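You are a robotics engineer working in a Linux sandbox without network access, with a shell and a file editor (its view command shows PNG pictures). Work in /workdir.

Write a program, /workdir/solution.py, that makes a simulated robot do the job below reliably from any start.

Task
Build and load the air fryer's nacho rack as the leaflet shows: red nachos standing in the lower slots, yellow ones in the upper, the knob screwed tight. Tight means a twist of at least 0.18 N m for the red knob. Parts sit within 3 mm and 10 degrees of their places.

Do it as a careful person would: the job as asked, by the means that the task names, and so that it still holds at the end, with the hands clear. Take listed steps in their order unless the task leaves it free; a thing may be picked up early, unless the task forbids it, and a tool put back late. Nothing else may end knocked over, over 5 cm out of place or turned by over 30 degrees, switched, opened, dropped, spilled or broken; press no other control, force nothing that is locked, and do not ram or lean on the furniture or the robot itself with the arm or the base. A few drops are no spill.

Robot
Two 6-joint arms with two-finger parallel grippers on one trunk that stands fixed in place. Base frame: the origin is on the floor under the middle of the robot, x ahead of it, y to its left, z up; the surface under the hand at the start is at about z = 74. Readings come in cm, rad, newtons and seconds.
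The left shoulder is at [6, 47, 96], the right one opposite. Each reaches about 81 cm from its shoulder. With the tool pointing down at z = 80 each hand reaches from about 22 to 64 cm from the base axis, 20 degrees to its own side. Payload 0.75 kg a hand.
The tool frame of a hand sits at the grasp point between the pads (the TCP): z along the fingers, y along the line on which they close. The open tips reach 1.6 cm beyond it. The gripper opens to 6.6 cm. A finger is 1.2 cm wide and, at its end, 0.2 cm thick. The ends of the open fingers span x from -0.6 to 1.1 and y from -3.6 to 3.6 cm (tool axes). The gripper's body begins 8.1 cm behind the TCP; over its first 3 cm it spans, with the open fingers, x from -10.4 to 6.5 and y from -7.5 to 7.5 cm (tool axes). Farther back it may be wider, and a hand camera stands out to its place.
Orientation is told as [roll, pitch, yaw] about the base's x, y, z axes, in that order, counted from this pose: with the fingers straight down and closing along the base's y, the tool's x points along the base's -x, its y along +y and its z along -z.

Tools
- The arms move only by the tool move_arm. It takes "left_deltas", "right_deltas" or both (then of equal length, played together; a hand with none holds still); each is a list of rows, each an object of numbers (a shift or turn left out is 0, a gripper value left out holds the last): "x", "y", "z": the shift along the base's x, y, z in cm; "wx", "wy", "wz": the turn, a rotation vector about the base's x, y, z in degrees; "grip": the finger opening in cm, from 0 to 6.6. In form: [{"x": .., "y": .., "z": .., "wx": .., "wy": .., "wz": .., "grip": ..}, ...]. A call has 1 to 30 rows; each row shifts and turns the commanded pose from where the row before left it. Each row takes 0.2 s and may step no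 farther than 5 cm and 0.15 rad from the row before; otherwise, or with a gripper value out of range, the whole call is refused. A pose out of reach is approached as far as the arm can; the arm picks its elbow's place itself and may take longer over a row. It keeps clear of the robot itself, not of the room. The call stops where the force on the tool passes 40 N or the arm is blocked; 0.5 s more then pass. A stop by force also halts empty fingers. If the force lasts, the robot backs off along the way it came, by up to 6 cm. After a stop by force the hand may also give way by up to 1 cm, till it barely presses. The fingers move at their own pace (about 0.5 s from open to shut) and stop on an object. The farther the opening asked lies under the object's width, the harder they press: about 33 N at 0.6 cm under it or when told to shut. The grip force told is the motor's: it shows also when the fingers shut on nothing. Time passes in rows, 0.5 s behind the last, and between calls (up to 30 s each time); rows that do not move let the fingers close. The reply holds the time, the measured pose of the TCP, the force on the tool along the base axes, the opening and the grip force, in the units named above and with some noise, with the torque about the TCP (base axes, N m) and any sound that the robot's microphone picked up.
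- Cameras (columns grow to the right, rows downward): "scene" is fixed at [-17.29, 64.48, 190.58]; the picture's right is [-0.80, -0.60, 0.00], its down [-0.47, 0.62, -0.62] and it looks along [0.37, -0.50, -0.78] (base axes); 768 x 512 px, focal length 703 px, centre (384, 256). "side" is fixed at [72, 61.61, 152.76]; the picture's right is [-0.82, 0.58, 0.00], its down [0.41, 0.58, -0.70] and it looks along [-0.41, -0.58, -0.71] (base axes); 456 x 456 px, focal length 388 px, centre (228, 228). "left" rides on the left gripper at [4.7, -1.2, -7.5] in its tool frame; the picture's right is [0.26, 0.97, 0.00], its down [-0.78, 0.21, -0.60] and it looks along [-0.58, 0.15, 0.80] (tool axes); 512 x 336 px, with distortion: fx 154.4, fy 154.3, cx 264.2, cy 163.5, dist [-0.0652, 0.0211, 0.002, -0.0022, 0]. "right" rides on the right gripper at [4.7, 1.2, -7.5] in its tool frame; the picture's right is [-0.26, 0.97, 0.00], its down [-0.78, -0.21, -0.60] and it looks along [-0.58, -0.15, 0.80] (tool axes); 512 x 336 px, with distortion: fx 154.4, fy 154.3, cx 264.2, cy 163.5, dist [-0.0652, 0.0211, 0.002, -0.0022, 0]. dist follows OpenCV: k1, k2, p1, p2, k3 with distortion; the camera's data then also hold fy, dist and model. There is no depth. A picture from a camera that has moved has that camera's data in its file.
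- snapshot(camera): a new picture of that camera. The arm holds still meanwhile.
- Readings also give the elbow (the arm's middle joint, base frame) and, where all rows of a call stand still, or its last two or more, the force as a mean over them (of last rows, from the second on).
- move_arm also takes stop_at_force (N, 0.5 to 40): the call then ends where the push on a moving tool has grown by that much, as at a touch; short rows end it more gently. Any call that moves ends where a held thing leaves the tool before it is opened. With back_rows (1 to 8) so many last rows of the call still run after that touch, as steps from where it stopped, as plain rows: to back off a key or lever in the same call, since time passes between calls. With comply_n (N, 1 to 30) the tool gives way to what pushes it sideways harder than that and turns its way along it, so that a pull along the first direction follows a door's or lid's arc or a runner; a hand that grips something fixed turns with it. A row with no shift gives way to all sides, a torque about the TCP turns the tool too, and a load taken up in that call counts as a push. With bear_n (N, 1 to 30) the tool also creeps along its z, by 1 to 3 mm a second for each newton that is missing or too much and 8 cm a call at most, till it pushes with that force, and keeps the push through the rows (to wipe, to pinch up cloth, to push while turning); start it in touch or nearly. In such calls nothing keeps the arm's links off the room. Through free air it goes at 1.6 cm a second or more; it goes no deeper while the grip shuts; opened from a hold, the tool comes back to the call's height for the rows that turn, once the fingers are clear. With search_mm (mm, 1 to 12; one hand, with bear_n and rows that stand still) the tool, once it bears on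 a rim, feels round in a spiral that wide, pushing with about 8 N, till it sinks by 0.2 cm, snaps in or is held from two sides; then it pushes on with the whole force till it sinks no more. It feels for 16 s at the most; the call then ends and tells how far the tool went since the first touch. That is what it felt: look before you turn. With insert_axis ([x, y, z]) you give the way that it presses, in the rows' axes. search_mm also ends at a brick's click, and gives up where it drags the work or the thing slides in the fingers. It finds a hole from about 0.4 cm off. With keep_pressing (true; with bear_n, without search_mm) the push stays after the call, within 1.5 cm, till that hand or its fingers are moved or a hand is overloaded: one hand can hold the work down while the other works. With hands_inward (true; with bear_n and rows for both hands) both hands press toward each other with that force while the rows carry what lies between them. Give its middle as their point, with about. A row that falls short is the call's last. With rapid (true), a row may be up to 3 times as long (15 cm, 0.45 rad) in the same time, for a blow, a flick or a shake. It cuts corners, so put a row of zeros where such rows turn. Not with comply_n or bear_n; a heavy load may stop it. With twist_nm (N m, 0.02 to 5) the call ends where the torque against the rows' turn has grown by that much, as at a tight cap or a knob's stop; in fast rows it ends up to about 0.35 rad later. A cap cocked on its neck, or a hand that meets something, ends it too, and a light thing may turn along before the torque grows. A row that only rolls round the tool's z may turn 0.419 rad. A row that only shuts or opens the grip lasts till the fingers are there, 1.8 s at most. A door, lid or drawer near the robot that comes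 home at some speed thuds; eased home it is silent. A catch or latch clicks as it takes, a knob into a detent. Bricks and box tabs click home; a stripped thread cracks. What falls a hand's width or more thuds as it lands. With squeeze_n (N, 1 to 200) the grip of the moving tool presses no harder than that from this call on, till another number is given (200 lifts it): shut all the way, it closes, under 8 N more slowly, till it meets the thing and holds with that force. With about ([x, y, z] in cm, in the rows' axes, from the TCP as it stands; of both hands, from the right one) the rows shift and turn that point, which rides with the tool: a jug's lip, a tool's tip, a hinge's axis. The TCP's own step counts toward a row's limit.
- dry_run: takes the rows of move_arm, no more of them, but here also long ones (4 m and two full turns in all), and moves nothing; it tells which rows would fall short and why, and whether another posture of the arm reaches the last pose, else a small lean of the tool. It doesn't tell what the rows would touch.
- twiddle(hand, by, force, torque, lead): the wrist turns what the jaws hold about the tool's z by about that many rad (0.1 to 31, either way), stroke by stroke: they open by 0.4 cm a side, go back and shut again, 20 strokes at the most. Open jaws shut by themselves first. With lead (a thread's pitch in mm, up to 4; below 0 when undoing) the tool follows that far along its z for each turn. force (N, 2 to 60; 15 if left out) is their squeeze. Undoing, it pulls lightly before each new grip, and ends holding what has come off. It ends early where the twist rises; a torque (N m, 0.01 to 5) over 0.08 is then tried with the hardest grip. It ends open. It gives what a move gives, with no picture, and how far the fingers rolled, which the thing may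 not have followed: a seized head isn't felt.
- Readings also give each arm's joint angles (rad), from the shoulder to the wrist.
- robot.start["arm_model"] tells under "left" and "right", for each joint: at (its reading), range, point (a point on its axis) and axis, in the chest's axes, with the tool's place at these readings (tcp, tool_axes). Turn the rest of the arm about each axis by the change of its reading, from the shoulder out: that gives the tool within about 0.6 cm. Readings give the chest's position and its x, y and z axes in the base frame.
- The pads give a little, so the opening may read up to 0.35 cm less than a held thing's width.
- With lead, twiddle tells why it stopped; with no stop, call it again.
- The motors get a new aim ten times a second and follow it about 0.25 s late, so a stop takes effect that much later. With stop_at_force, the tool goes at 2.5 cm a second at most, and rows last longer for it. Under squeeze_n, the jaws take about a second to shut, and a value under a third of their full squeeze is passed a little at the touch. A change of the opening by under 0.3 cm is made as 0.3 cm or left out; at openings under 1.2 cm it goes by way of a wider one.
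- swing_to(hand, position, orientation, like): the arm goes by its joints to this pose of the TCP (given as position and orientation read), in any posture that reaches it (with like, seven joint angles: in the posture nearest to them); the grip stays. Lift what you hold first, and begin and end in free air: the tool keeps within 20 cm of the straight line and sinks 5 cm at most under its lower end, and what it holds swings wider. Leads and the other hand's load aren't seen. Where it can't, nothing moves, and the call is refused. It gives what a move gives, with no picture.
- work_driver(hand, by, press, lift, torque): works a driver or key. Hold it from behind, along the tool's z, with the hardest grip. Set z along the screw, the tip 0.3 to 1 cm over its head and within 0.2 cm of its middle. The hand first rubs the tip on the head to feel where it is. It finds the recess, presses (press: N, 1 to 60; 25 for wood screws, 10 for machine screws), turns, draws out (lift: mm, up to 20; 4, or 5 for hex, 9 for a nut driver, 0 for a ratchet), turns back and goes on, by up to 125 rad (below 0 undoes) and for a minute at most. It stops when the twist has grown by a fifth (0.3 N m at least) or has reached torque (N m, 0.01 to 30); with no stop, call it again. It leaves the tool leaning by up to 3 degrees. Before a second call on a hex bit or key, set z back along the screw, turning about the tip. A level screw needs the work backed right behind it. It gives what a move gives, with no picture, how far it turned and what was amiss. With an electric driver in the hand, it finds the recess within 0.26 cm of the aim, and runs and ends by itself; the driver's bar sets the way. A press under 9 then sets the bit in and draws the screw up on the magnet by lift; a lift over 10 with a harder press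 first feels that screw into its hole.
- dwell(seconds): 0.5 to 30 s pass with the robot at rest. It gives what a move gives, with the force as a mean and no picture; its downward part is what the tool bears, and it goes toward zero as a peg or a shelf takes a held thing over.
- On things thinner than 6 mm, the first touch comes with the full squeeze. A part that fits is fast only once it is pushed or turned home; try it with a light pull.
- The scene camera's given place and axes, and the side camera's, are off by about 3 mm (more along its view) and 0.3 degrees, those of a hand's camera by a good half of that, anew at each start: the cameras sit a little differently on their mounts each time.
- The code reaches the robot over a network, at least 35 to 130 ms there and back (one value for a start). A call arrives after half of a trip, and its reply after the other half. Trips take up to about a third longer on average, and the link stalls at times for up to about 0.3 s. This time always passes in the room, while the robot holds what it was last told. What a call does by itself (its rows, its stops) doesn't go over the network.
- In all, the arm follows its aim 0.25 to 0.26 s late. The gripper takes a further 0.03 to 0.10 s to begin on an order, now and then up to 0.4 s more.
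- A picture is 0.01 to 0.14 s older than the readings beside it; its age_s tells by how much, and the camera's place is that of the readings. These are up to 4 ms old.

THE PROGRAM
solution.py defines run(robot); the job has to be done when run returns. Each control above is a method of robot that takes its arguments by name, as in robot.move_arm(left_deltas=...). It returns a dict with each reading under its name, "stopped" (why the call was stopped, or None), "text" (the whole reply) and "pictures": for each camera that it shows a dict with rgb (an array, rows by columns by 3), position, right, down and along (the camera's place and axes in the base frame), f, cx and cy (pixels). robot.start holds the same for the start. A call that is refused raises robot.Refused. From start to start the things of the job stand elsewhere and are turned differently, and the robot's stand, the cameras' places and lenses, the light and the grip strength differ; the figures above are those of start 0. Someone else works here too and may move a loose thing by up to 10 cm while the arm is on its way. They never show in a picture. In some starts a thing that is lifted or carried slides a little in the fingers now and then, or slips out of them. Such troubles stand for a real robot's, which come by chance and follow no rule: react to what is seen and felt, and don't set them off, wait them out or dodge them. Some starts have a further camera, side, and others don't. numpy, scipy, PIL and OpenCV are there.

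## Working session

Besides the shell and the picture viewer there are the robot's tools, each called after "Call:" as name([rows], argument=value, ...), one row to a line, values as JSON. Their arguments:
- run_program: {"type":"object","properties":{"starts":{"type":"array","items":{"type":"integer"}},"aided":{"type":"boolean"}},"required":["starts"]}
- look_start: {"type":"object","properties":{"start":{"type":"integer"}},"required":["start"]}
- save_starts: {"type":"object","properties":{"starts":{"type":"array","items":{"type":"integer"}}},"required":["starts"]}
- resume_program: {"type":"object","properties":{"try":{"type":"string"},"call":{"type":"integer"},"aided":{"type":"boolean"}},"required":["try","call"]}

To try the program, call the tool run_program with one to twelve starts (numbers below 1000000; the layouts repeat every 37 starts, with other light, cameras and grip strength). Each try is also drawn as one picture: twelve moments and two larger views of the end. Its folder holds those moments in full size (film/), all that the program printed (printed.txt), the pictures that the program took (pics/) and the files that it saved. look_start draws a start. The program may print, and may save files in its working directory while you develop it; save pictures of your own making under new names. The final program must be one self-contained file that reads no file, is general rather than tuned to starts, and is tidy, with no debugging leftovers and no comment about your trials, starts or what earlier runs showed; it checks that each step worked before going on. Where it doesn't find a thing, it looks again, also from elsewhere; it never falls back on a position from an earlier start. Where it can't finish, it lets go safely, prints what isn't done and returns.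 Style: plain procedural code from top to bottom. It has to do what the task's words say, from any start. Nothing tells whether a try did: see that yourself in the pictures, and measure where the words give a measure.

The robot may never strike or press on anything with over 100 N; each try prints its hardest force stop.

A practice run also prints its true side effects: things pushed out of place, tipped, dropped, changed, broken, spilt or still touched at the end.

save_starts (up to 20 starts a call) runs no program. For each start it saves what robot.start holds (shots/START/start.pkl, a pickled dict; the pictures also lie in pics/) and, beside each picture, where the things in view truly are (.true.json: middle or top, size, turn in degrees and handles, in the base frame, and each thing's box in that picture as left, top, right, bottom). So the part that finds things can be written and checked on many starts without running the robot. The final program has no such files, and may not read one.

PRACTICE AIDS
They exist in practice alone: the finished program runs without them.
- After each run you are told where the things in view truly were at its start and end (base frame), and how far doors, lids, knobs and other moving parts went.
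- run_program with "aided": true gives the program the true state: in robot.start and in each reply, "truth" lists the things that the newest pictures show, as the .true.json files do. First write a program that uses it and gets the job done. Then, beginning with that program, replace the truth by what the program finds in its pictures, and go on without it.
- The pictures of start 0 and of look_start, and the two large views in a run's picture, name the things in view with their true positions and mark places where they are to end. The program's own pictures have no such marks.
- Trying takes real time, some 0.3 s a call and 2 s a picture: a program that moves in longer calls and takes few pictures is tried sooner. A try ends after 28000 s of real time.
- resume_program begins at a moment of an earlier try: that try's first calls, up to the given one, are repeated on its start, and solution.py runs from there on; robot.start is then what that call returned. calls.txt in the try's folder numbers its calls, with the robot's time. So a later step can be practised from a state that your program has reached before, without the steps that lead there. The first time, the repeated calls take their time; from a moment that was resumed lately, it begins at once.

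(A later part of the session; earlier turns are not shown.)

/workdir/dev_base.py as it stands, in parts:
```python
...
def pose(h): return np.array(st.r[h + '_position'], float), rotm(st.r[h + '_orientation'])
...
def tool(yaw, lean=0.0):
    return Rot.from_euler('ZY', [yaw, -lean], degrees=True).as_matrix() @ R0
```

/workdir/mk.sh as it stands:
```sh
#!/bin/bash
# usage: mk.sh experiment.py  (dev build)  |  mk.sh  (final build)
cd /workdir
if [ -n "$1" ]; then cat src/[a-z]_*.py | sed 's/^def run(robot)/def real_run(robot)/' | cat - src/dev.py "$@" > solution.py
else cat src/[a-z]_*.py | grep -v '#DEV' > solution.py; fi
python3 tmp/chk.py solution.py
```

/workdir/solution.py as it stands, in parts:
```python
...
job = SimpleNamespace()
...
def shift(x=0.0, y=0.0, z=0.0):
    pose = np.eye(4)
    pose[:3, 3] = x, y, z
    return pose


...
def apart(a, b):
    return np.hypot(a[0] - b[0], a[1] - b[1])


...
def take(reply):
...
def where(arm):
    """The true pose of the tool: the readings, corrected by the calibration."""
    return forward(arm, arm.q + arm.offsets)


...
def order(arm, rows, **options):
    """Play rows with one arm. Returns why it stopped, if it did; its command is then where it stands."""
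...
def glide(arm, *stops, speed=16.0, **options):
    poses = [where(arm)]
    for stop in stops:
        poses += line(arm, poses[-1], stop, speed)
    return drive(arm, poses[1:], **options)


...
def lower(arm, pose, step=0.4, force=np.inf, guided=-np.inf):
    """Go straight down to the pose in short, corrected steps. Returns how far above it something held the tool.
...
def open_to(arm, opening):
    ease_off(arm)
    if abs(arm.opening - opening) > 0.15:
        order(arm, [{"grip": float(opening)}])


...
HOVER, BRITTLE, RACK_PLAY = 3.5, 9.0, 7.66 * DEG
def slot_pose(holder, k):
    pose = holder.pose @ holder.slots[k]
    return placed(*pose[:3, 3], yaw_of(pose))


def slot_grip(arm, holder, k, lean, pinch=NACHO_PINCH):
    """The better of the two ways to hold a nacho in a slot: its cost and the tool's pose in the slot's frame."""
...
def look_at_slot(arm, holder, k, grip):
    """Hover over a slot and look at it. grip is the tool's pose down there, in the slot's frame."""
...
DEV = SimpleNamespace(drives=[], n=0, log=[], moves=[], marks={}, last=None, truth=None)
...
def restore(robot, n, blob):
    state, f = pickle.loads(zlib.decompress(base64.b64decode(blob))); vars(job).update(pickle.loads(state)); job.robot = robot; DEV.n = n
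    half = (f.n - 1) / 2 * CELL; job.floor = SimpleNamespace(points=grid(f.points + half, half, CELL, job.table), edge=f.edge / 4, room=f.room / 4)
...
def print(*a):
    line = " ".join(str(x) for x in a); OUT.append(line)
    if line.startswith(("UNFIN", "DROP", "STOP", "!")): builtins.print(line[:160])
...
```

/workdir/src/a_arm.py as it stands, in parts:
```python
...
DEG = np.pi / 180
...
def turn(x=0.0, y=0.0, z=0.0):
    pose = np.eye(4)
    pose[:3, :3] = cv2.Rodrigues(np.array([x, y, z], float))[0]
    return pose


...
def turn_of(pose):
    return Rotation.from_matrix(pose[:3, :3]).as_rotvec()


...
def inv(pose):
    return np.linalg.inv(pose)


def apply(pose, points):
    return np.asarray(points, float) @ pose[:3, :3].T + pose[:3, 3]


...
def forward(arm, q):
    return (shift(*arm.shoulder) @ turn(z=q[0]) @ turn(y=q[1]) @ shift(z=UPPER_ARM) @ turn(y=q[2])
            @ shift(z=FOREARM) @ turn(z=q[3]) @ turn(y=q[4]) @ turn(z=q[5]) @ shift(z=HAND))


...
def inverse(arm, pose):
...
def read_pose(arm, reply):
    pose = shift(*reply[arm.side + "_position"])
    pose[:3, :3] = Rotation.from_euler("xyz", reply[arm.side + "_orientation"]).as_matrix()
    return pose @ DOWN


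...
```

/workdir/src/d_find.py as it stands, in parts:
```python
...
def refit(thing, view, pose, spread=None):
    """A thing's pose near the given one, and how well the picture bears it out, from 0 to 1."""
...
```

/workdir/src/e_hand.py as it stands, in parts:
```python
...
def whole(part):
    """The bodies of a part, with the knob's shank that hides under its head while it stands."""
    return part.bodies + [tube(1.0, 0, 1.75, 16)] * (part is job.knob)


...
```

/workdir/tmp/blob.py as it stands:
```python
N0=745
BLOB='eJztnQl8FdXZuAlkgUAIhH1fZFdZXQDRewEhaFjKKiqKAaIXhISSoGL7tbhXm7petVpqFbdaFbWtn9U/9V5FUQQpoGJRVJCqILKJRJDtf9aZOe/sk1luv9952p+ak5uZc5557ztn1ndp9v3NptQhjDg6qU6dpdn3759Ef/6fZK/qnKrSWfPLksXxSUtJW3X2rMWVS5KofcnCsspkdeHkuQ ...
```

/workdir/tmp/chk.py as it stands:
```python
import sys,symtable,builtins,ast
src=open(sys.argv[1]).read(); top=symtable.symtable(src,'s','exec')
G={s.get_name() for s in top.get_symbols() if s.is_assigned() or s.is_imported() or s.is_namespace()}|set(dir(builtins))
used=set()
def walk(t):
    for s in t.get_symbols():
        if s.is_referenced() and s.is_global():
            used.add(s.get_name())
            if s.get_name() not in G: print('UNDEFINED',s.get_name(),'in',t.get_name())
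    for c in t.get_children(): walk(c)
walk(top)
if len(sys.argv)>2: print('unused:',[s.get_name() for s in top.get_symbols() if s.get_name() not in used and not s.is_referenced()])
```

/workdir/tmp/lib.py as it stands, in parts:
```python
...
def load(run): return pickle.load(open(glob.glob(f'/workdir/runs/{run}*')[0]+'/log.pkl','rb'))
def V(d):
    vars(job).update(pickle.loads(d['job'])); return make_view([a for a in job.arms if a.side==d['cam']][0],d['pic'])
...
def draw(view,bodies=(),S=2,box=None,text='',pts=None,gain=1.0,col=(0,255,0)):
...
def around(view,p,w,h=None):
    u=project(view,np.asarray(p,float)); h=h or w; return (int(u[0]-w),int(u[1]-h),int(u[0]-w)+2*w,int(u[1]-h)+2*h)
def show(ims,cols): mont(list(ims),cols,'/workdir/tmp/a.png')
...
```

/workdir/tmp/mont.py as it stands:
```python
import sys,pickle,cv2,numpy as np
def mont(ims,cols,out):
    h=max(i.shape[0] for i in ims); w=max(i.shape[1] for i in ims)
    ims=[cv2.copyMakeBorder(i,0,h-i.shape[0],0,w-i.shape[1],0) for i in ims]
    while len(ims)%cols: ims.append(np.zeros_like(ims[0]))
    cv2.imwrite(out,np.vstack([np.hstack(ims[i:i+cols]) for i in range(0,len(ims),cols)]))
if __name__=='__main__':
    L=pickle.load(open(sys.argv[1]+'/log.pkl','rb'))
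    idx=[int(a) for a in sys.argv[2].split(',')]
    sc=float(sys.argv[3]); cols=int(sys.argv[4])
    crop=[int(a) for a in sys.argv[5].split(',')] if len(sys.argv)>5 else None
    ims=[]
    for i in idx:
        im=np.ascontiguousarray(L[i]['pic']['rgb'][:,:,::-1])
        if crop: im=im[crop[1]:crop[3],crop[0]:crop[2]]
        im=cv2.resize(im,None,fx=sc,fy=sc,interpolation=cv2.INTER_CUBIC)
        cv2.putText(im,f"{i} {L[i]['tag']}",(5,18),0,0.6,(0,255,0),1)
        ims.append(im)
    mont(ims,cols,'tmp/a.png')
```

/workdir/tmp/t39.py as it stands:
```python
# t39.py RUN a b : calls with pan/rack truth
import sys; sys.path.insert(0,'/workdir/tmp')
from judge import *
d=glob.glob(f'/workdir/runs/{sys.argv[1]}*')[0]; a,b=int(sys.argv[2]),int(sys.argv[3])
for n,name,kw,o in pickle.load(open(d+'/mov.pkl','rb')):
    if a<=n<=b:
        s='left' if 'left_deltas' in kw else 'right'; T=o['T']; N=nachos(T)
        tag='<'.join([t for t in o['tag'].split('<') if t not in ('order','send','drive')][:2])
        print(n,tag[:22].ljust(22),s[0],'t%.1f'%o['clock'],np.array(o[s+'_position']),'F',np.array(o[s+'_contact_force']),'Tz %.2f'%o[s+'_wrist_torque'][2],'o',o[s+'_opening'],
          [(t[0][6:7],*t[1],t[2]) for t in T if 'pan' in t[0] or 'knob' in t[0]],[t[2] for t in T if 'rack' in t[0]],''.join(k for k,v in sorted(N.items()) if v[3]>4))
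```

```bash
cd /workdir && python3 tmp/t39.py 059_start269 955 970 | cut -c1-190; awk '/^knob (right|left)/{f=1} f{print; n++} n>22{exit}' runs/059_start269/out.txt | cut -c1-200; for x in "265 1137" "273 1189" "276 1149"; do set -- $x; python3 tmp/t39.py 059_start$1 $(($2-2)) $(($2+2)) | cut -c1-190; grep -B3 -A1 "lower $(($2-1)) " runs/059_start$1/out.txt; done; cat tmp/e112.py; cat tmp/res.py
```

```text
955 lower<sink             r t1274.9 [36.54 -1.52 86.74] F [ 9.3  9.8 13.5] Tz 0.03 o 2.65 [('d', 36.5, -1.7, 79.1, -80.0)] [-80.0, 9.0] 
956 lower<sink             r t1275.6 [36.53 -1.49 86.74] F [ -8.8 -16.8   3.1] Tz 0.05 o 2.65 [('d', 36.5, -1.7, 79.1, -80.0)] [-80.0, 9.0] 
957 lower<sink             r t1276.4 [36.56 -1.4  86.74] F [ 5.1  6.2 12.6] Tz 0.03 o 2.65 [('d', 36.5, -1.7, 79.1, -80.0)] [-80.0, 9.0] 
958 wiggle<sink            r t1281.7 [36.52 -1.36 86.74] F [-0.3 -2.2  6.6] Tz -0.01 o 2.65 [('d', 36.5, -1.7, 79.1, -80.0)] [-80.0, 9.0] 
959 wiggle<sink            r t1287.2 [36.36 -1.51 86.5 ] F [ -7.6 -11.8  -0.2] Tz -0.03 o 2.65 [('d', 36.5, -1.7, 79.1, -80.0)] [-80.0, 9.0] 
960 lower<sink             r t1288.1 [36.4  -1.54 86.2 ] F [-5.6 -5.8  7.4] Tz 0.00 o 2.65 [('d', 36.5, -1.7, 79.1, -80.0)] [-80.0, 9.0] 
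961 lower<sink             r t1288.9 [36.42 -1.55 86.18] F [ 1.4  2.9 13.8] Tz -0.04 o 2.65 [('d', 36.5, -1.7, 79.1, -80.0)] [-80.0, 9.0] 
962 lower<sink             r t1289.7 [36.42 -1.55 86.18] F [-0.7 -0.2 13.7] Tz -0.02 o 2.65 [('d', 36.5, -1.7, 79.1, -80.0)] [-80.0, 9.0] 
963 lower<sink             r t1290.4 [36.42 -1.55 86.18] F [-2.  -2.5 16. ] Tz -0.07 o 2.65 [('d', 36.5, -1.7, 79.1, -80.0)] [-80.0, 9.0] 
964 lower<sink             r t1291.2 [36.43 -1.51 86.07] F [-2.2 -2.4 15.4] Tz -0.02 o 2.65 [('d', 36.6, -1.5, 79.1, -80.0)] [-81.0, 9.0] r4r6
965 bear<sink              r t1291.9 [36.41 -1.52 86.08] F [-6.4 -9.2  2.3] Tz 0.03 o 2.65 [('d', 36.6, -1.5, 79.1, -80.0)] [-81.0, 9.0] r4r6
966 squeeze<turn_knob      r t1292.7 [36.41 -1.51 86.08] F [ -6.5 -10.2   2.1] Tz -0.01 o 2.65 [('d', 36.6, -1.5, 79.1, -80.0)] [-81.0, 9.0] r4r6
967 bear<turn_knob         r t1293.5 [36.43 -1.51 86.07] F [ 0.5 -1.3 22. ] Tz -0.01 o 2.65 [('d', 36.6, -1.5, 79.1, -80.0)] [-81.0, 9.0] r4r6
968 roll<turn_knob         r t1294.8 [36.42 -1.5  86.06] F [-3.1 -5.4 21.7] Tz 0.10 o 2.65 [('d', 36.6, -1.5, 79.1, -80.0)] [-81.0, 9.0] r4r6
969 roll<turn_knob         r t1301.4 [36.47 -1.05 86.01] F [-1.9 -2.3 13.1] Tz 0.02 o 2.65 [('d', 36.6, -1.5, 79.1, -80.0)] [-81.0, 9.0] r4r6
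970 bear<ease_off          r t1302.1 [36.46 -1.03 86.02] F [-1.6 -2.7 -1.8] Tz -0.05 o 2.65 [('d', 36.6, -1.5, 79.1, -80.0)] [-81.0, 9.0] r4r6
knob right 2.1
  refit knob [ 53.18 -23.92  74.03   0.    -0.    34.12] 0.85 41
  lower 944 0.2 [-0.4 -0.6  6.7  0.2  0.1  0.4] [-15.2  -6.5   3.4] 4.76
  lower 945 0.6 [ 1.3 -0.8  1.7 -0.1 -0.2 -0.2] [-12.7  -7.1   2.7] 4.76
  lower 946 0.17 [-0.4  0.9  0.2  0.1 -0.1  0.1] [4.4 1.7 3.1] 4.76
  took 2.65 [-2.   0.8 -1.4  0.1  0.1  0.3]
  refit knob [ 36.07  -0.93  85.88  -0.6    0.22 123.35] 0.85 22
  in hand [ 0.08  0.12  0.07 -0.36  0.08 -0.29]
  lower 951 0.2 [-1.   0.5 13.1 -0.2  0.1  0.1] [-1.2 -3.2  1.4] 2.65
  lower 952 0.5 [-0.2  0.3  9.1  0.   0.4  0.2] [2.6 3.9 5.1] 2.65
  lower 953 0.5 [ 1.8 -0.5  3.2 -0.2 -0.3 -0.4] [2.9 3.3 5.4] 2.65
  lower 954 0.2 [ 0.1 -0.3 -0.8  0.  -0.1  0.1] [7.  8.5 9.1] 2.65
  lower 955 0.25 [ 0.2 -0.2  7.5  0.1 -0.1  0.1] [ 9.3  9.8 13.5] 2.65
  lower 956 0.25 [ 0.1  0.1  7.5  0.1 -0.1  0.1] [ -8.8 -16.8   3.1] 2.65
  lower 957 0.25 [ 0.4  1.   7.4  0.4 -0.2  0. ] [ 5.1  6.2 12.6] 2.65
wiggle 957 0.12 [ 0.4  1.   7.4  0.4 -0.2  0. ] [ 5.1  6.2 12.6]
wiggle 958 0.2 [ 0.   1.4  7.4  0.4 -0.2 -0. ] [-0.3 -2.2  6.6]
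  lower 960 0.2 [-1.1 -0.4  2.1 -0.1  0.1  0.4] [-5.6 -5.8  7.4] 2.65
  lower 961 0.21 [ 0.2 -0.1  1.9  0.1  0.3  0. ] [ 1.4  2.9 13.8] 2.65
  lower 962 0.19 [ 0.   0.   1.9 -0.  -0.  -0. ] [-0.7 -0.2 13.7] 2.65
  lower 963 0.19 [ 0.   0.   1.9 -0.  -0.  -0. ] [-2.  -2.5 16. ] 2.65
  lower 964 0.19 [ 0.1  0.4  0.8 -0.  -0.1 -0. ] [-2.2 -2.4 15.4] 2.65
knob rests [-1.  -0.2  0.9  0.   0.4  0.4]
1135 lower<grip_in_slot     l t1575.7 [38.03  1.57 85.95] F [ 2.4 -4.1  3.4] Tz -0.02 o 3.02 [('d', 42.4, 5.3, 79.1, -97.0)] [-97.0, -97.0] 
1136 lower<grip_in_slot     l t1576.6 [37.91  1.64 85.74] F [ 2.4 -3.   4.2] Tz 0.05 o 3.02 [('d', 42.4, 5.3, 79.1, -97.0)] [-97.0, -97.0] 
1137 squeeze<shut_on        l t1579.0 [37.84  1.75 85.5 ] F [-4.8  6.8  1.6] Tz 0.00 o 0.16 [('d', 42.3, 5.4, 79.1, -97.0)] [-98.0, -98.0] r7
1138 squeeze<shut_on        l t1579.7 [37.84  1.74 85.5 ] F [-4.2  6.5  0.9] Tz -0.01 o 0.16 [('d', 42.3, 5.4, 79.1, -97.0)] [-98.0, -98.0] r7
1139 glide<take_nacho       l t1580.9 [37.91  1.55 88.32] F [ 0.  -0.3 -5.8] Tz 0.00 o 0.16 [('d', 42.3, 5.4, 79.1, -97.0)] [-98.0, -98.0] r7
  lower 1133 0.5 [ 0.6  0.5  8.   0.3 -0.2 -0.2] [ 1.5 -2.2  3.9] 3.02
  lower 1134 0.5 [-1.1 -0.3  2.6 -0.   0.   0.1] [-0.2 -0.7  3.3] 3.02
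  lower 1135 0.2 [ 0.9 -0.1  1.3 -0.2  0.   0.2] [ 2.4 -4.1  3.4] 3.02
  lower 1136 0.13 [-0.3  0.7 -0.7  0.2 -0.1 -0.1] [ 2.4 -3.   4.2] 3.02
  took 0.16 [-1.   1.7 -3.1  0.6  0.1 -0.4]
1187 lower<grip_in_slot     l t1701.2 [37.34  2.4  85.64] F [ 1.4 -3.4  4.9] Tz 0.00 o 3.0 [('d', 41.7, 5.7, 79.1, -100.0)] [-100.0, -10.0] 
1188 lower<grip_in_slot     l t1702.0 [37.29  2.54 85.5 ] F [ 1.  -1.4  2.9] Tz 0.03 o 3.0 [('d', 41.7, 5.7, 79.1, -100.0)] [-100.0, -10.0] 
1189 squeeze<shut_on        l t1704.4 [37.33  2.77 85.32] F [-6.8  7.9  0.4] Tz 0.01 o 0.16 [('d', 41.6, 5.7, 79.1, -100.0)] [-101.0, -10.0] r7
1190 squeeze<shut_on        l t1705.2 [37.34  2.77 85.32] F [-6.8  8.8  0.6] Tz 0.01 o 0.16 [('d', 41.6, 5.7, 79.1, -100.0)] [-101.0, -10.0] r7
1191 glide<take_nacho       l t1706.4 [37.47  2.51 87.98] F [-0.6  1.2 -6.3] Tz 0.01 o 0.16 [('d', 41.6, 5.7, 79.1, -100.0)] [-101.0, -10.0] r7
  lower 1185 0.5 [-0.8  1.2  8.   0.1  0.2  0.2] [ 3.2 -4.2  5. ] 3.0
  lower 1186 0.5 [-0.8  0.6  1.6  0.4  0.1 -0.1] [-3.2  5.6  3.3] 3.0
  lower 1187 0.16 [-0.1 -1.3  0.3 -0.1 -0.  -0.1] [ 1.4 -3.4  4.9] 3.0
  lower 1188 0.03 [-0.6  0.1 -1.  -0.1  0.3 -0.1] [ 1.  -1.4  2.9] 3.0
  took 0.16 [-0.1  2.4 -2.8  0.6  0.4 -0.2]
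1147 lower<grip_in_slot     r t1629.1 [31.99 -1.66 85.31] F [-3.2 -3.3  2.3] Tz -0.09 o 2.97 [('d', 36.3, -6.7, 79.1, -88.0)] [-88.0, -88.0] 
1148 lower<grip_in_slot     r t1629.9 [31.93 -1.79 85.28] F [-0.7 -3.6  1.6] Tz 0.05 o 2.97 [('d', 36.3, -6.7, 79.1, -88.0)] [-88.0, -88.0] 
1149 squeeze<shut_on        r t1632.1 [31.86 -1.95 85.33] F [1.  0.7 3.5] Tz 0.02 o 0.15 [('d', 36.2, -6.8, 79.1, -86.0)] [-87.0, -86.0] r6y3y4
1150 squeeze<shut_on        r t1632.9 [31.83 -1.93 85.31] F [-0.3 -0.3  5.1] Tz -0.02 o 0.13 [('d', 36.2, -6.8, 79.1, -86.0)] [-87.0, -86.0] r6y3y4
1151 glide<take_nacho       r t1634.1 [31.78 -2.07 87.57] F [-0.2 -0.4 -6.8] Tz -0.01 o 0.15 [('d', 36.2, -6.8, 79.1, -86.0)] [-87.0, -86.0] r6y3y4
  lower 1145 0.5 [-0.7 -0.8  5.5  0.  -0.1 -0.1] [1.  1.9 5. ] 2.97
  lower 1146 0.5 [ 0.6 -1.  -1.2 -0.1  0.1 -0.2] [ -8.7 -14.7   1.5] 2.97
  lower 1147 -0.12 [ 0.9  1.9 -1.1  0.6 -0.1  0.1] [-3.2 -3.3  2.3] 2.97
  lower 1148 -0.11 [ 0.3  0.5 -1.4  0.  -0.3  0.2] [-0.7 -3.6  1.6] 2.97
  took 0.13 [-0.8 -0.8 -1.  -0.4 -0.1  0.2]
def experiment(robot):
    restore(robot, N0, BLOB); take(robot.start)
    for a in job.arms: a.wanted = a.q
    np.set_printoptions(precision=1)
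    arm = [a for a in job.arms if a.side == job.main.side][0]
    P = job.pan.pose[:3, 3]
    for turn_ in (125, 20):
        g = pinch_at(P + (0, 0, 14), bearing(arm.shoulder, P) + turn_ * DEG, 0)
        travel(arm, shift(z=3) @ g, rest=1); print('! arrived', err(arm, shift(z=3) @ g))
        glide(arm, shift(z=1.1) @ g, speed=8.0); lower(arm, g, 0.6); q = arm.q
        print('! strain', (arm.wanted - arm.q) * 1000, 'play', arm.play); bear(arm, 0.0); print('! bear', (arm.q - q) * 1000)
        for angle in (1.5, -1.5) if turn_ == 20 else (2.35, 2.35, -4.7):
            q = arm.q; p = where(arm); roll(arm, angle, 16); print('! roll', angle, (arm.q - q)[:5] * 1000, gap(p, where(arm))[:3] * 10)
    np.set_printoptions(precision=2)
    n = len(OUT); screw_knob(arm)
    for l in OUT[n:]:
        if l.startswith(('stroke', 'tighten', 'knob', 'The', 'MISS', 'wiggle')): builtins.print(l[:170])
import sys,pickle,glob
m=pickle.load(open(glob.glob(f'/workdir/runs/{sys.argv[1]}*')[0]+'/marks.pkl','rb')); n,b=m[sys.argv[2]]
open('/workdir/tmp/blob.py','w').write(f'N0={n}\nBLOB={b!r}\n'); print(n,len(b),{k:v[0] for k,v in m.items()})
```

```bash
cd /workdir && cp -r src tmp/src_ctx14 && python3 tmp/res.py 059_start273 6 && cat > tmp/e113.py <<'EOF'
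def tr(name, near):
    T = DEV.last.get('truth'); T = T['things'] if isinstance(T, dict) else T
    return [(t['centre'], t['yaw'], t['tilt']) for t in T or [] if name in t['name'] and apart(t['centre'], near) < 1.5]
def experiment(robot):
    restore(robot, N0, BLOB); take(robot.start)
    for a in job.arms: a.wanted = a.q
    arm = [a for a in job.arms if a.side == job.main.side][0]; job.main = arm
    stand = arm.stand
    k = [k for k in range(8) if stand.load[k]][0]
    grip = slot_grip(arm, stand, k, 0)[1]
    open_to(arm, stand.opening); look_at_slot(arm, stand, k, grip)
    grasp = slot_pose(stand, k) @ grip; P = grasp[:3, 3]
    lower(arm, grasp, 0.5, BRITTLE)
    def g(v, **o):
        t = DEV.last['clock']; order(arm, [{'grip': v}], **o)
        print('! grip', v, o, 'opening', arm.opening, 'force', DEV.last[arm.side + '_finger_force'], 'dt %.1f' % (DEV.last['clock'] - t), where(arm)[:3, 3], tr('nacho', P))
    order(arm, [{'grip': 2.4}], squeeze_n=200)
    for v in (0.4, 0.3, 0.25, 0.2, 0.15, 0.1, 0.05):
        g(v); g(2.4)
    g(0.8); g(0.15)
    glide(arm, shift(z=1.0) @ where(arm), speed=5.0, rest=1); print('! lifted', where(arm)[:3, 3], tr('nacho', P))
    g(0.0)
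    g(0.0, squeeze_n=200)
    lower(arm, grasp, 0.5, BRITTLE); g(2.4)
    g(0.15, squeeze_n=3); g(2.4); g(0.05, squeeze_n=3)
    glide(arm, shift(z=1.0) @ where(arm), speed=5.0, rest=1); print('! lifted', where(arm)[:3, 3], tr('nacho', P))
    g(0.05, squeeze_n=200)
    lower(arm, grasp, 0.5, BRITTLE); g(2.4); g(0.3); g(0.0, squeeze_n=3); g(0.0, squeeze_n=200); g(2.4)
EOF
./mk.sh tmp/blob.py tmp/e113.py && ls -la solution.py
```

```text
1071 25492 {'survey': 57, '1': 123, '2': 182, '3': 217, '4': 859, '5': 907, '6': 1071, '7': 1460, '8': 1509}
-rw-r--r-- 1 agent agent 118920 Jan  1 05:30 solution.py
```

Call:
resume_program(try="059_start273", call=1071, aided=true)

```text
start 273: the program ran to its end; ended at 1592 s after 48 calls; force stops 0; side effects: none; picture: runs/060_start273/film.png
truly, at the start (base frame, cm): black drip pan middle [57.0, -3.0, 79.1], turned -90.0 degrees; round slotted rack middle [48.2, 18.3, 75.0], turned -70.0 degrees; round slotted rack middle [48.2, -23.1, 75.0], turned -80.0 degrees; black riser middle [40.3, -6.3, 75.8], turned 48.0 degrees; red chilli nacho middle [43.5, 37.8, 77.5], turned -96.0 degrees; red chilli nacho middle [49.7, 37.2, 77.5], turned -96.0 degrees; red chilli nacho middle [52.8, 36.9, 77.5], turned -96.0 degrees; red chilli nacho middle [62.0, 36.0, 77.5], turned -96.0 degrees; red chilli nacho middle [47.8, -41.2, 77.5], turned -86.0 degrees; red chilli nacho middle [57.1, -40.6, 77.5], turned -86.0 degrees; red chilli nacho middle [60.2, -40.4, 77.5], turned -86.0 degrees; red chilli nacho middle [66.4, -40.0, 77.5], turned -86.0 degrees; yellow corn nacho middle [46.6, 37.5, 77.5], turned -96.0 degrees; yellow corn nacho middle [55.9, 36.6, 77.5], turned -96.0 degrees; yellow corn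 nacho middle [58.9, 36.3, 77.5], turned -96.0 degrees; yellow corn nacho middle [65.1, 35.6, 77.5], turned -96.0 degrees
truly, at the end (base frame, cm): black drip pan middle [41.7, 5.7, 79.1], turned -100.0 degrees; round slotted rack middle [41.7, 5.7, 76.1], turned -100.0 degrees; round slotted rack middle [41.7, 5.6, 81.8], turned -10.0 degrees; black riser middle [41.6, 5.7, 79.0], turned 58.0 degrees; red chilli nacho middle [42.6, 10.9, 77.7], turned -100.0 degrees; red chilli nacho middle [46.1, 8.7, 77.7], turned 34.0 degrees; red chilli nacho middle [46.9, 4.8, 77.7], turned -10.0 degrees; red chilli nacho middle [44.7, 1.2, 77.7], turned -56.0 degrees; red chilli nacho middle [38.7, 10.0, 77.7], turned 124.0 degrees; red chilli nacho middle [40.8, 0.5, 77.7], turned -100.0 degrees; red chilli nacho middle [36.6, 6.7, 77.7], turned 170.0 degrees; red chilli nacho middle [37.3, 2.6, 77.7], turned -146.0 degrees; yellow corn nacho middle [42.6, 37.9, 77.5], turned -96.0 degrees; yellow corn nacho middle [51.8, 37.0, 77.5], turned -96.0 degrees; yellow corn nacho middle [54.9, 36.6, 77.5], turned -96.0 degrees; yellow corn nacho middle [61.1, 36.0, 77.5], turned -96.0 degrees
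8.2  78.63] [([42.5, 38.1, 77.5], -96.0, 2)]
! grip 2.4 {} opening 2.42 force 0.0 dt 1.0 [42.41 38.22 78.64] [([42.4, 38.1, 77.5], -96.0, 0)]
! grip 0.2 {} opening 0.23 force 2.7 dt 1.7 [42.45 38.21 78.63] [([42.4, 38.1, 77.5], -96.0, 0)]
! grip 2.4 {} opening 2.42 force 0.1 dt 1.0 [42.49 38.22 78.63] [([42.5, 38.1, 77.5], -96.0, 1)]
! grip 0.15 {} opening 0.2 force 4.9 dt 1.0 [42.42 38.21 78.66] [([42.4, 38.1, 77.5], -96.0, 1)]
! grip 2.4 {} opening 2.42 force 0.1 dt 1.0 [42.48 38.2  78.66] [([42.4, 38.1, 77.5], -96.0, 1)]
! grip 0.1 {} opening 0.12 force 31.2 dt 1.0 [42.43 38.2  78.66] [([42.4, 38.1, 77.5], -96.0, 1)]
! grip 2.4 {} opening 2.42 force 0.0 dt 1.0 [42.53 38.18 78.65] [([42.4, 38.1, 77.5], -96.0, 0)]
! grip 0.05 {} opening 0.12 force 30.9 dt 1.0 [42.47 38.21 78.67] [([42.4, 38.1, 77.5], -96.0, 1)]
! grip 2.4 {} opening 2.42 force 0.1 dt 1.0 [42.49 38.21 78.67] [([42.4, 38.1, 77.5], -96.0, 1)]
! grip 0.8 {} opening 0.86 force 0.0 dt 1.0 [42.39 38.21 78.67] [([42.4, 38.1, 77.5], -96.0, 0)]
! grip 0.15 {} opening 0.23 force 2.7 dt 1.0 [42.51 38.19 78.64] [([42.5, 38.1, 77.5], -96.0, 0)]
! lifted [42.51 38.12 79.65] [([42.5, 38.0, 78.4], -96.0, 0)]
! grip 0.0 {} opening 0.12 force 30.9 dt 1.0 [42.49 38.16 79.69] [([42.5, 38.0, 78.5], -97.0, 0)]
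! grip 0.0 {'squeeze_n': 200} opening 0.12 force 30.7 dt 0.8 [42.52 38.14 79.72] [([42.5, 38.0, 78.5], -97.0, 0)]
! grip 2.4 {} opening 2.42 force 0.0 dt 1.9 [42.52 38.12 78.67] [([42.5, 37.9, 77.5], -96.0, 0)]
! grip 0.15 {'squeeze_n': 3} opening 0.2 force 3.0 dt 2.5 [42.51 38.06 78.67] [([42.5, 38.0, 77.5], -96.0, 0)]
! grip 2.4 {} opening 2.42 force 0.1 dt 1.0 [42.51 38.04 78.67] [([42.5, 38.0, 77.5], -96.0, 1)]
! grip 0.05 {'squeeze_n': 3} opening 0.16 force 15.9 dt 2.0 [42.51 38.09 78.67] [([42.5, 38.0, 77.5], -96.0, 0)]
! lifted [42.54 38.   79.55] [([42.5, 37.9, 78.4], -96.0, 0)]
! grip 0.05 {'squeeze_n': 200} opening 0.16 force 14.8 dt 0.8 [42.53 37.98 79.62] [([42.5, 37.9, 78.4], -96.0, 0)]
! grip 2.4 {} opening 2.34 force 0.0 dt 1.4 [42.66 37.99 78.68] [([42.6, 37.9, 77.5], -96.0, 1)]
! grip 0.3 {} opening 0.31 force 0.0 dt 1.0 [42.59 38.01 78.69] [([42.6, 37.9, 77.5], -96.0, 0)]
! grip 0.0 {'squeeze_n': 3} opening 0.2 force 5.5 dt 1.4 [42.64 38.   78.69] [([42.6, 37.9, 77.5], -96.0, 0)]
! grip 0.0 {'squeeze_n': 200} opening 0.12 force 30.9 dt 1.4 [42.65 37.99 78.69] [([42.6, 37.9, 77.5], -96.0, 0)]
! grip 2.4 {} opening 2.42 force 0.1 dt 1.0 [42.66 38.04 78.69] [([42.6, 37.9, 77.5], -96.0, 0)]
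```

```bash
cd /workdir
cat > tmp/t48.py <<'EOF'
# t48.py RUN... : multi-start in-hand fits
from lib import *
import re
ims=[]
for pat in sys.argv[2:]:
  for dd in sorted(glob.glob(f'/workdir/runs/{pat}*')):
    run=dd.split('/')[-1]; L=load(run); prev=None
    M=pickle.load(open(dd+'/mov.pkl','rb'))
    for d in L:
        if d['tag'].startswith('in_hand<'+sys.argv[1]):
            v=V(d); arm=[a for a in job.arms if a.side==d['cam']][0]
            if arm.holding not in (2.65,2.66): continue
            part=job.knob if arm.holding==2.65 else job.riser
            sq=[m for m in M if m[0]<d['n'] and 'shut_on' in m[3].get('tag','') and arm.side+'_deltas' in m[2]][-1]
            T=forward(arm,inverse(arm,read_pose(arm,sq[3]))+arm.offsets); held=inv(T)@part.pose; held[1,3]=0
            res=[]
            for slide in (0,0.4,0.8,1.2):
                for piv in (0,-15,15):
                    st=shift(z=1.0+slide)@turn(y=piv*DEG)@shift(z=-1.0)@held
                    seen,merit=refit(part,v,v.tool@st,(0.3,0.3,0.3,0.1,0.1,part.spin/3))
                    h=inv(v.tool)@seen
                    res.append((merit,slide,piv,apply(h,(0,0,part.pinch))-apply(held,(0,0,part.pinch)),turn_of(h@inv(held))/DEG,seen))
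            b=max(res,key=lambda r:r[0]); r0=res[0]
            old=job.tier.pose; pose,mt=refit(job.tier,v,old)
            print(run[-8:],d['n'],part.name,'base %.2f'%r0[0],r0[3],r0[4].round(0),'best %.2f'%b[0],b[1:3],b[3],b[4].round(0),'tier %.2f'%mt,pose[:3,3]-old[:3,3])
            if b[0]>r0[0]+0.15: ims.append(draw(v,[apply(b[5],x) for x in whole(part)],S=4,box=around(v,apply(v.tool,(0,0,1.0)),50),text=f"{run} {d['n']}"))
if ims: show(ims,4)
EOF
cd tmp && python3 t48.py set_knob 059 056 053 050 2>&1 | cut -c1-200
```

```text
start259 786 knob base 0.87 [ 0.11 -0.01  0.  ] [-0. -1.  1.] best 0.90 (0, -15) [ 0.09  0.05 -0.12] [ -1. -15.  -2.] tier 0.70 [-0.04 -0.03  0.04]
start261 804 knob base 0.44 [0.02 0.1  0.01] [ 1.  0. -1.] best 0.96 (1.2, 15) [-0.15 -0.02  0.88] [ 0. 14.  1.] tier 0.67 [ 0.02 -0.02 -0.01]
start262 880 knob base 0.72 [0.19 0.14 0.01] [ 1. -2. -0.] best 0.79 (0.4, -15) [ 0.13  0.17 -0.01] [  2. -12.   0.] tier 0.71 [-0.05 -0.03 -0.04]
start264 805 knob base 0.83 [ 0.04 -0.1  -0.04] [-1. -1.  1.] best 0.89 (0.4, 0) [ 0.06 -0.1  -0.06] [-1. -1. -0.] tier 0.60 [-0.04  0.01 -0.  ]
start265 908 knob base 0.93 [-0.04 -0.02 -0.06] [-0. -0. -1.] best 0.93 (0, 0) [-0.04 -0.02 -0.06] [-0. -0. -1.] tier 0.73 [0.   0.02 0.  ]
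start269 950 knob base 0.85 [ 0.04  0.13 -0.06] [ 1. -0.  1.] best 0.85 (0, 0) [ 0.04  0.13 -0.06] [ 1. -0.  1.] tier 0.77 [-0.01 -0.03  0.02]
start270 813 knob base 0.86 [-0.07 -0.11 -0.07] [-1.  0.  1.] best 0.86 (0, 0) [-0.07 -0.11 -0.07] [-1.  0.  1.] tier 0.74 [ 0.03 -0.05 -0.04]
start272 841 knob base 0.93 [ 0.06  0.06 -0.  ] [ 2. -2. -0.] best 0.93 (0, 0) [ 0.06  0.06 -0.  ] [ 2. -2. -0.] tier 0.69 [ 0.01  0.05 -0.01]
start273 960 knob base 0.78 [-0.02 -0.08 -0.02] [-1.  0. -1.] best 0.89 (0, 15) [ 0.15 -0.09 -0.2 ] [-1.  9. -1.] tier 0.71 [-0.04  0.07 -0.04]
start275 860 knob base 0.86 [-0.03 -0.01  0.02] [-0. -1.  2.] best 0.86 (0, 0) [-0.03 -0.01  0.02] [-0. -1.  2.] tier 0.71 [0.   0.   0.03]
start276 916 knob base 0.74 [-0.06 -0.04  0.03] [-1.  0. -1.] best 0.83 (0, -15) [-0.09  0.02 -0.08] [  0. -15.  -2.] tier 0.65 [-0.01 -0.01  0.01]
start277 864 knob base 0.86 [0.   0.08 0.01] [ 0. -1.  0.] best 0.89 (0.4, 0) [-0.01  0.07  0.03] [ 0. -1.  0.] tier 0.76 [-0.03 -0.01 -0.  ]
start222 704 knob base 0.81 [0.13 0.03 0.03] [ 0. -1. -0.] best 0.90 (0.4, 0) [0.11 0.03 0.05] [ 0. -1. -1.] tier 0.16 [0.28 0.11 0.06]
start226 753 knob base 0.79 [-0.04 -0.08 -0.03] [-0. -0. -0.] best 0.89 (0, -15) [-0.09 -0.04 -0.1 ] [ -1. -14.  -0.] tier 0.71 [-0.01 -0.03  0.04]
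start229 837 knob base 0.83 [ 0.13 -0.03 -0.03] [-1. -2.  1.] best 0.86 (0, -15) [ 0.11  0.01 -0.14] [ -0. -15.   0.] tier 0.64 [-0.02 -0.01 -0.  ]
start231 745 knob base 0.94 [-0.04 -0.05  0.03] [-0.  0.  1.] best 0.94 (0, 0) [-0.04 -0.05  0.03] [-0.  0.  1.] tier 0.68 [-0.09 -0.04  0.06]
start234 802 knob base 0.77 [-0.02 -0.01  0.07] [ 0.  0. -2.] best 0.85 (0.4, 0) [-0.04 -0.01  0.11] [ 0. -0. -2.] tier 0.80 [-0.06 -0.01 -0.01]
start237 962 knob base 0.76 [ 0.27  0.02 -0.07] [-1. -3.  2.] best 0.87 (0, -15) [ 0.27  0.05 -0.21] [ -0. -15.   2.] tier 0.70 [-0.04 -0.02  0.01]
start238 889 knob base 0.74 [ 0.05 -0.06 -0.04] [ 0.  0. -2.] best 0.75 (0.4, 0) [ 0.02 -0.06  0.01] [-0. -0. -2.] tier 0.68 [-0.    0.03  0.03]
start241 801 knob base 0.68 [ 0.07 -0.09  0.01] [ 1. -1. -1.] best 0.75 (0, -15) [ 0.05 -0.15 -0.1 ] [  0. -15.  -1.] tier 0.65 [-0.05  0.02 -0.02]
start245 731 knob base 0.82 [-0.14 -0.11  0.07] [-2.  1. -1.] best 0.82 (0, 0) [-0.14 -0.11  0.07] [-2.  1. -1.] tier 0.64 [-0.02  0.01  0.01]
start249 825 knob base 0.76 [ 0.07  0.13 -0.01] [ 1. -1. -0.] best 0.84 (0, 15) [ 0.21  0.14 -0.16] [ 1. 10. -0.] tier 0.67 [-0.03  0.01  0.03]
start252 739 knob base 0.59 [ 0.11 -0.06  0.  ] [-1. -1.  3.] best 0.59 (0, 0) [ 0.11 -0.06  0.  ] [-1. -1.  3.] tier 0.71 [-0.02  0.04 -0.03]
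start255 761 knob base 0.74 [-0.02  0.14 -0.09] [ 3.  1. -3.] best 0.82 (0.4, 0) [-0.09  0.11 -0.  ] [ 2.  0. -4.] tier 0.74 [-0.01 -0.06  0.01]
_start32 577 knob base 0.85 [0.1  0.12 0.06] [ 1. -0. -0.] best 0.85 (0, 0) [0.1  0.12 0.06] [ 1. -0. -0.] tier 0.69 [-0.05  0.01 -0.02]
Traceback (most recent call last):
  File "/workdir/tmp/t48.py", line 14, in <module>
    sq=[m for m in M if m[0]<d['n'] and 'shut_on' in m[3].get('tag','') and arm.side+'_deltas' in m[2]][-1]
       ~~~~~~~~~~~~~~~~~~~~~~~~~~~~~~~~~~~~~~~~~~~~~~~~~~~~~~~~~~~~~~~~~~~~~~~~~~~~~~~~~~~~~~~~~~~~~~~~^^^^
IndexError: list index out of range
```

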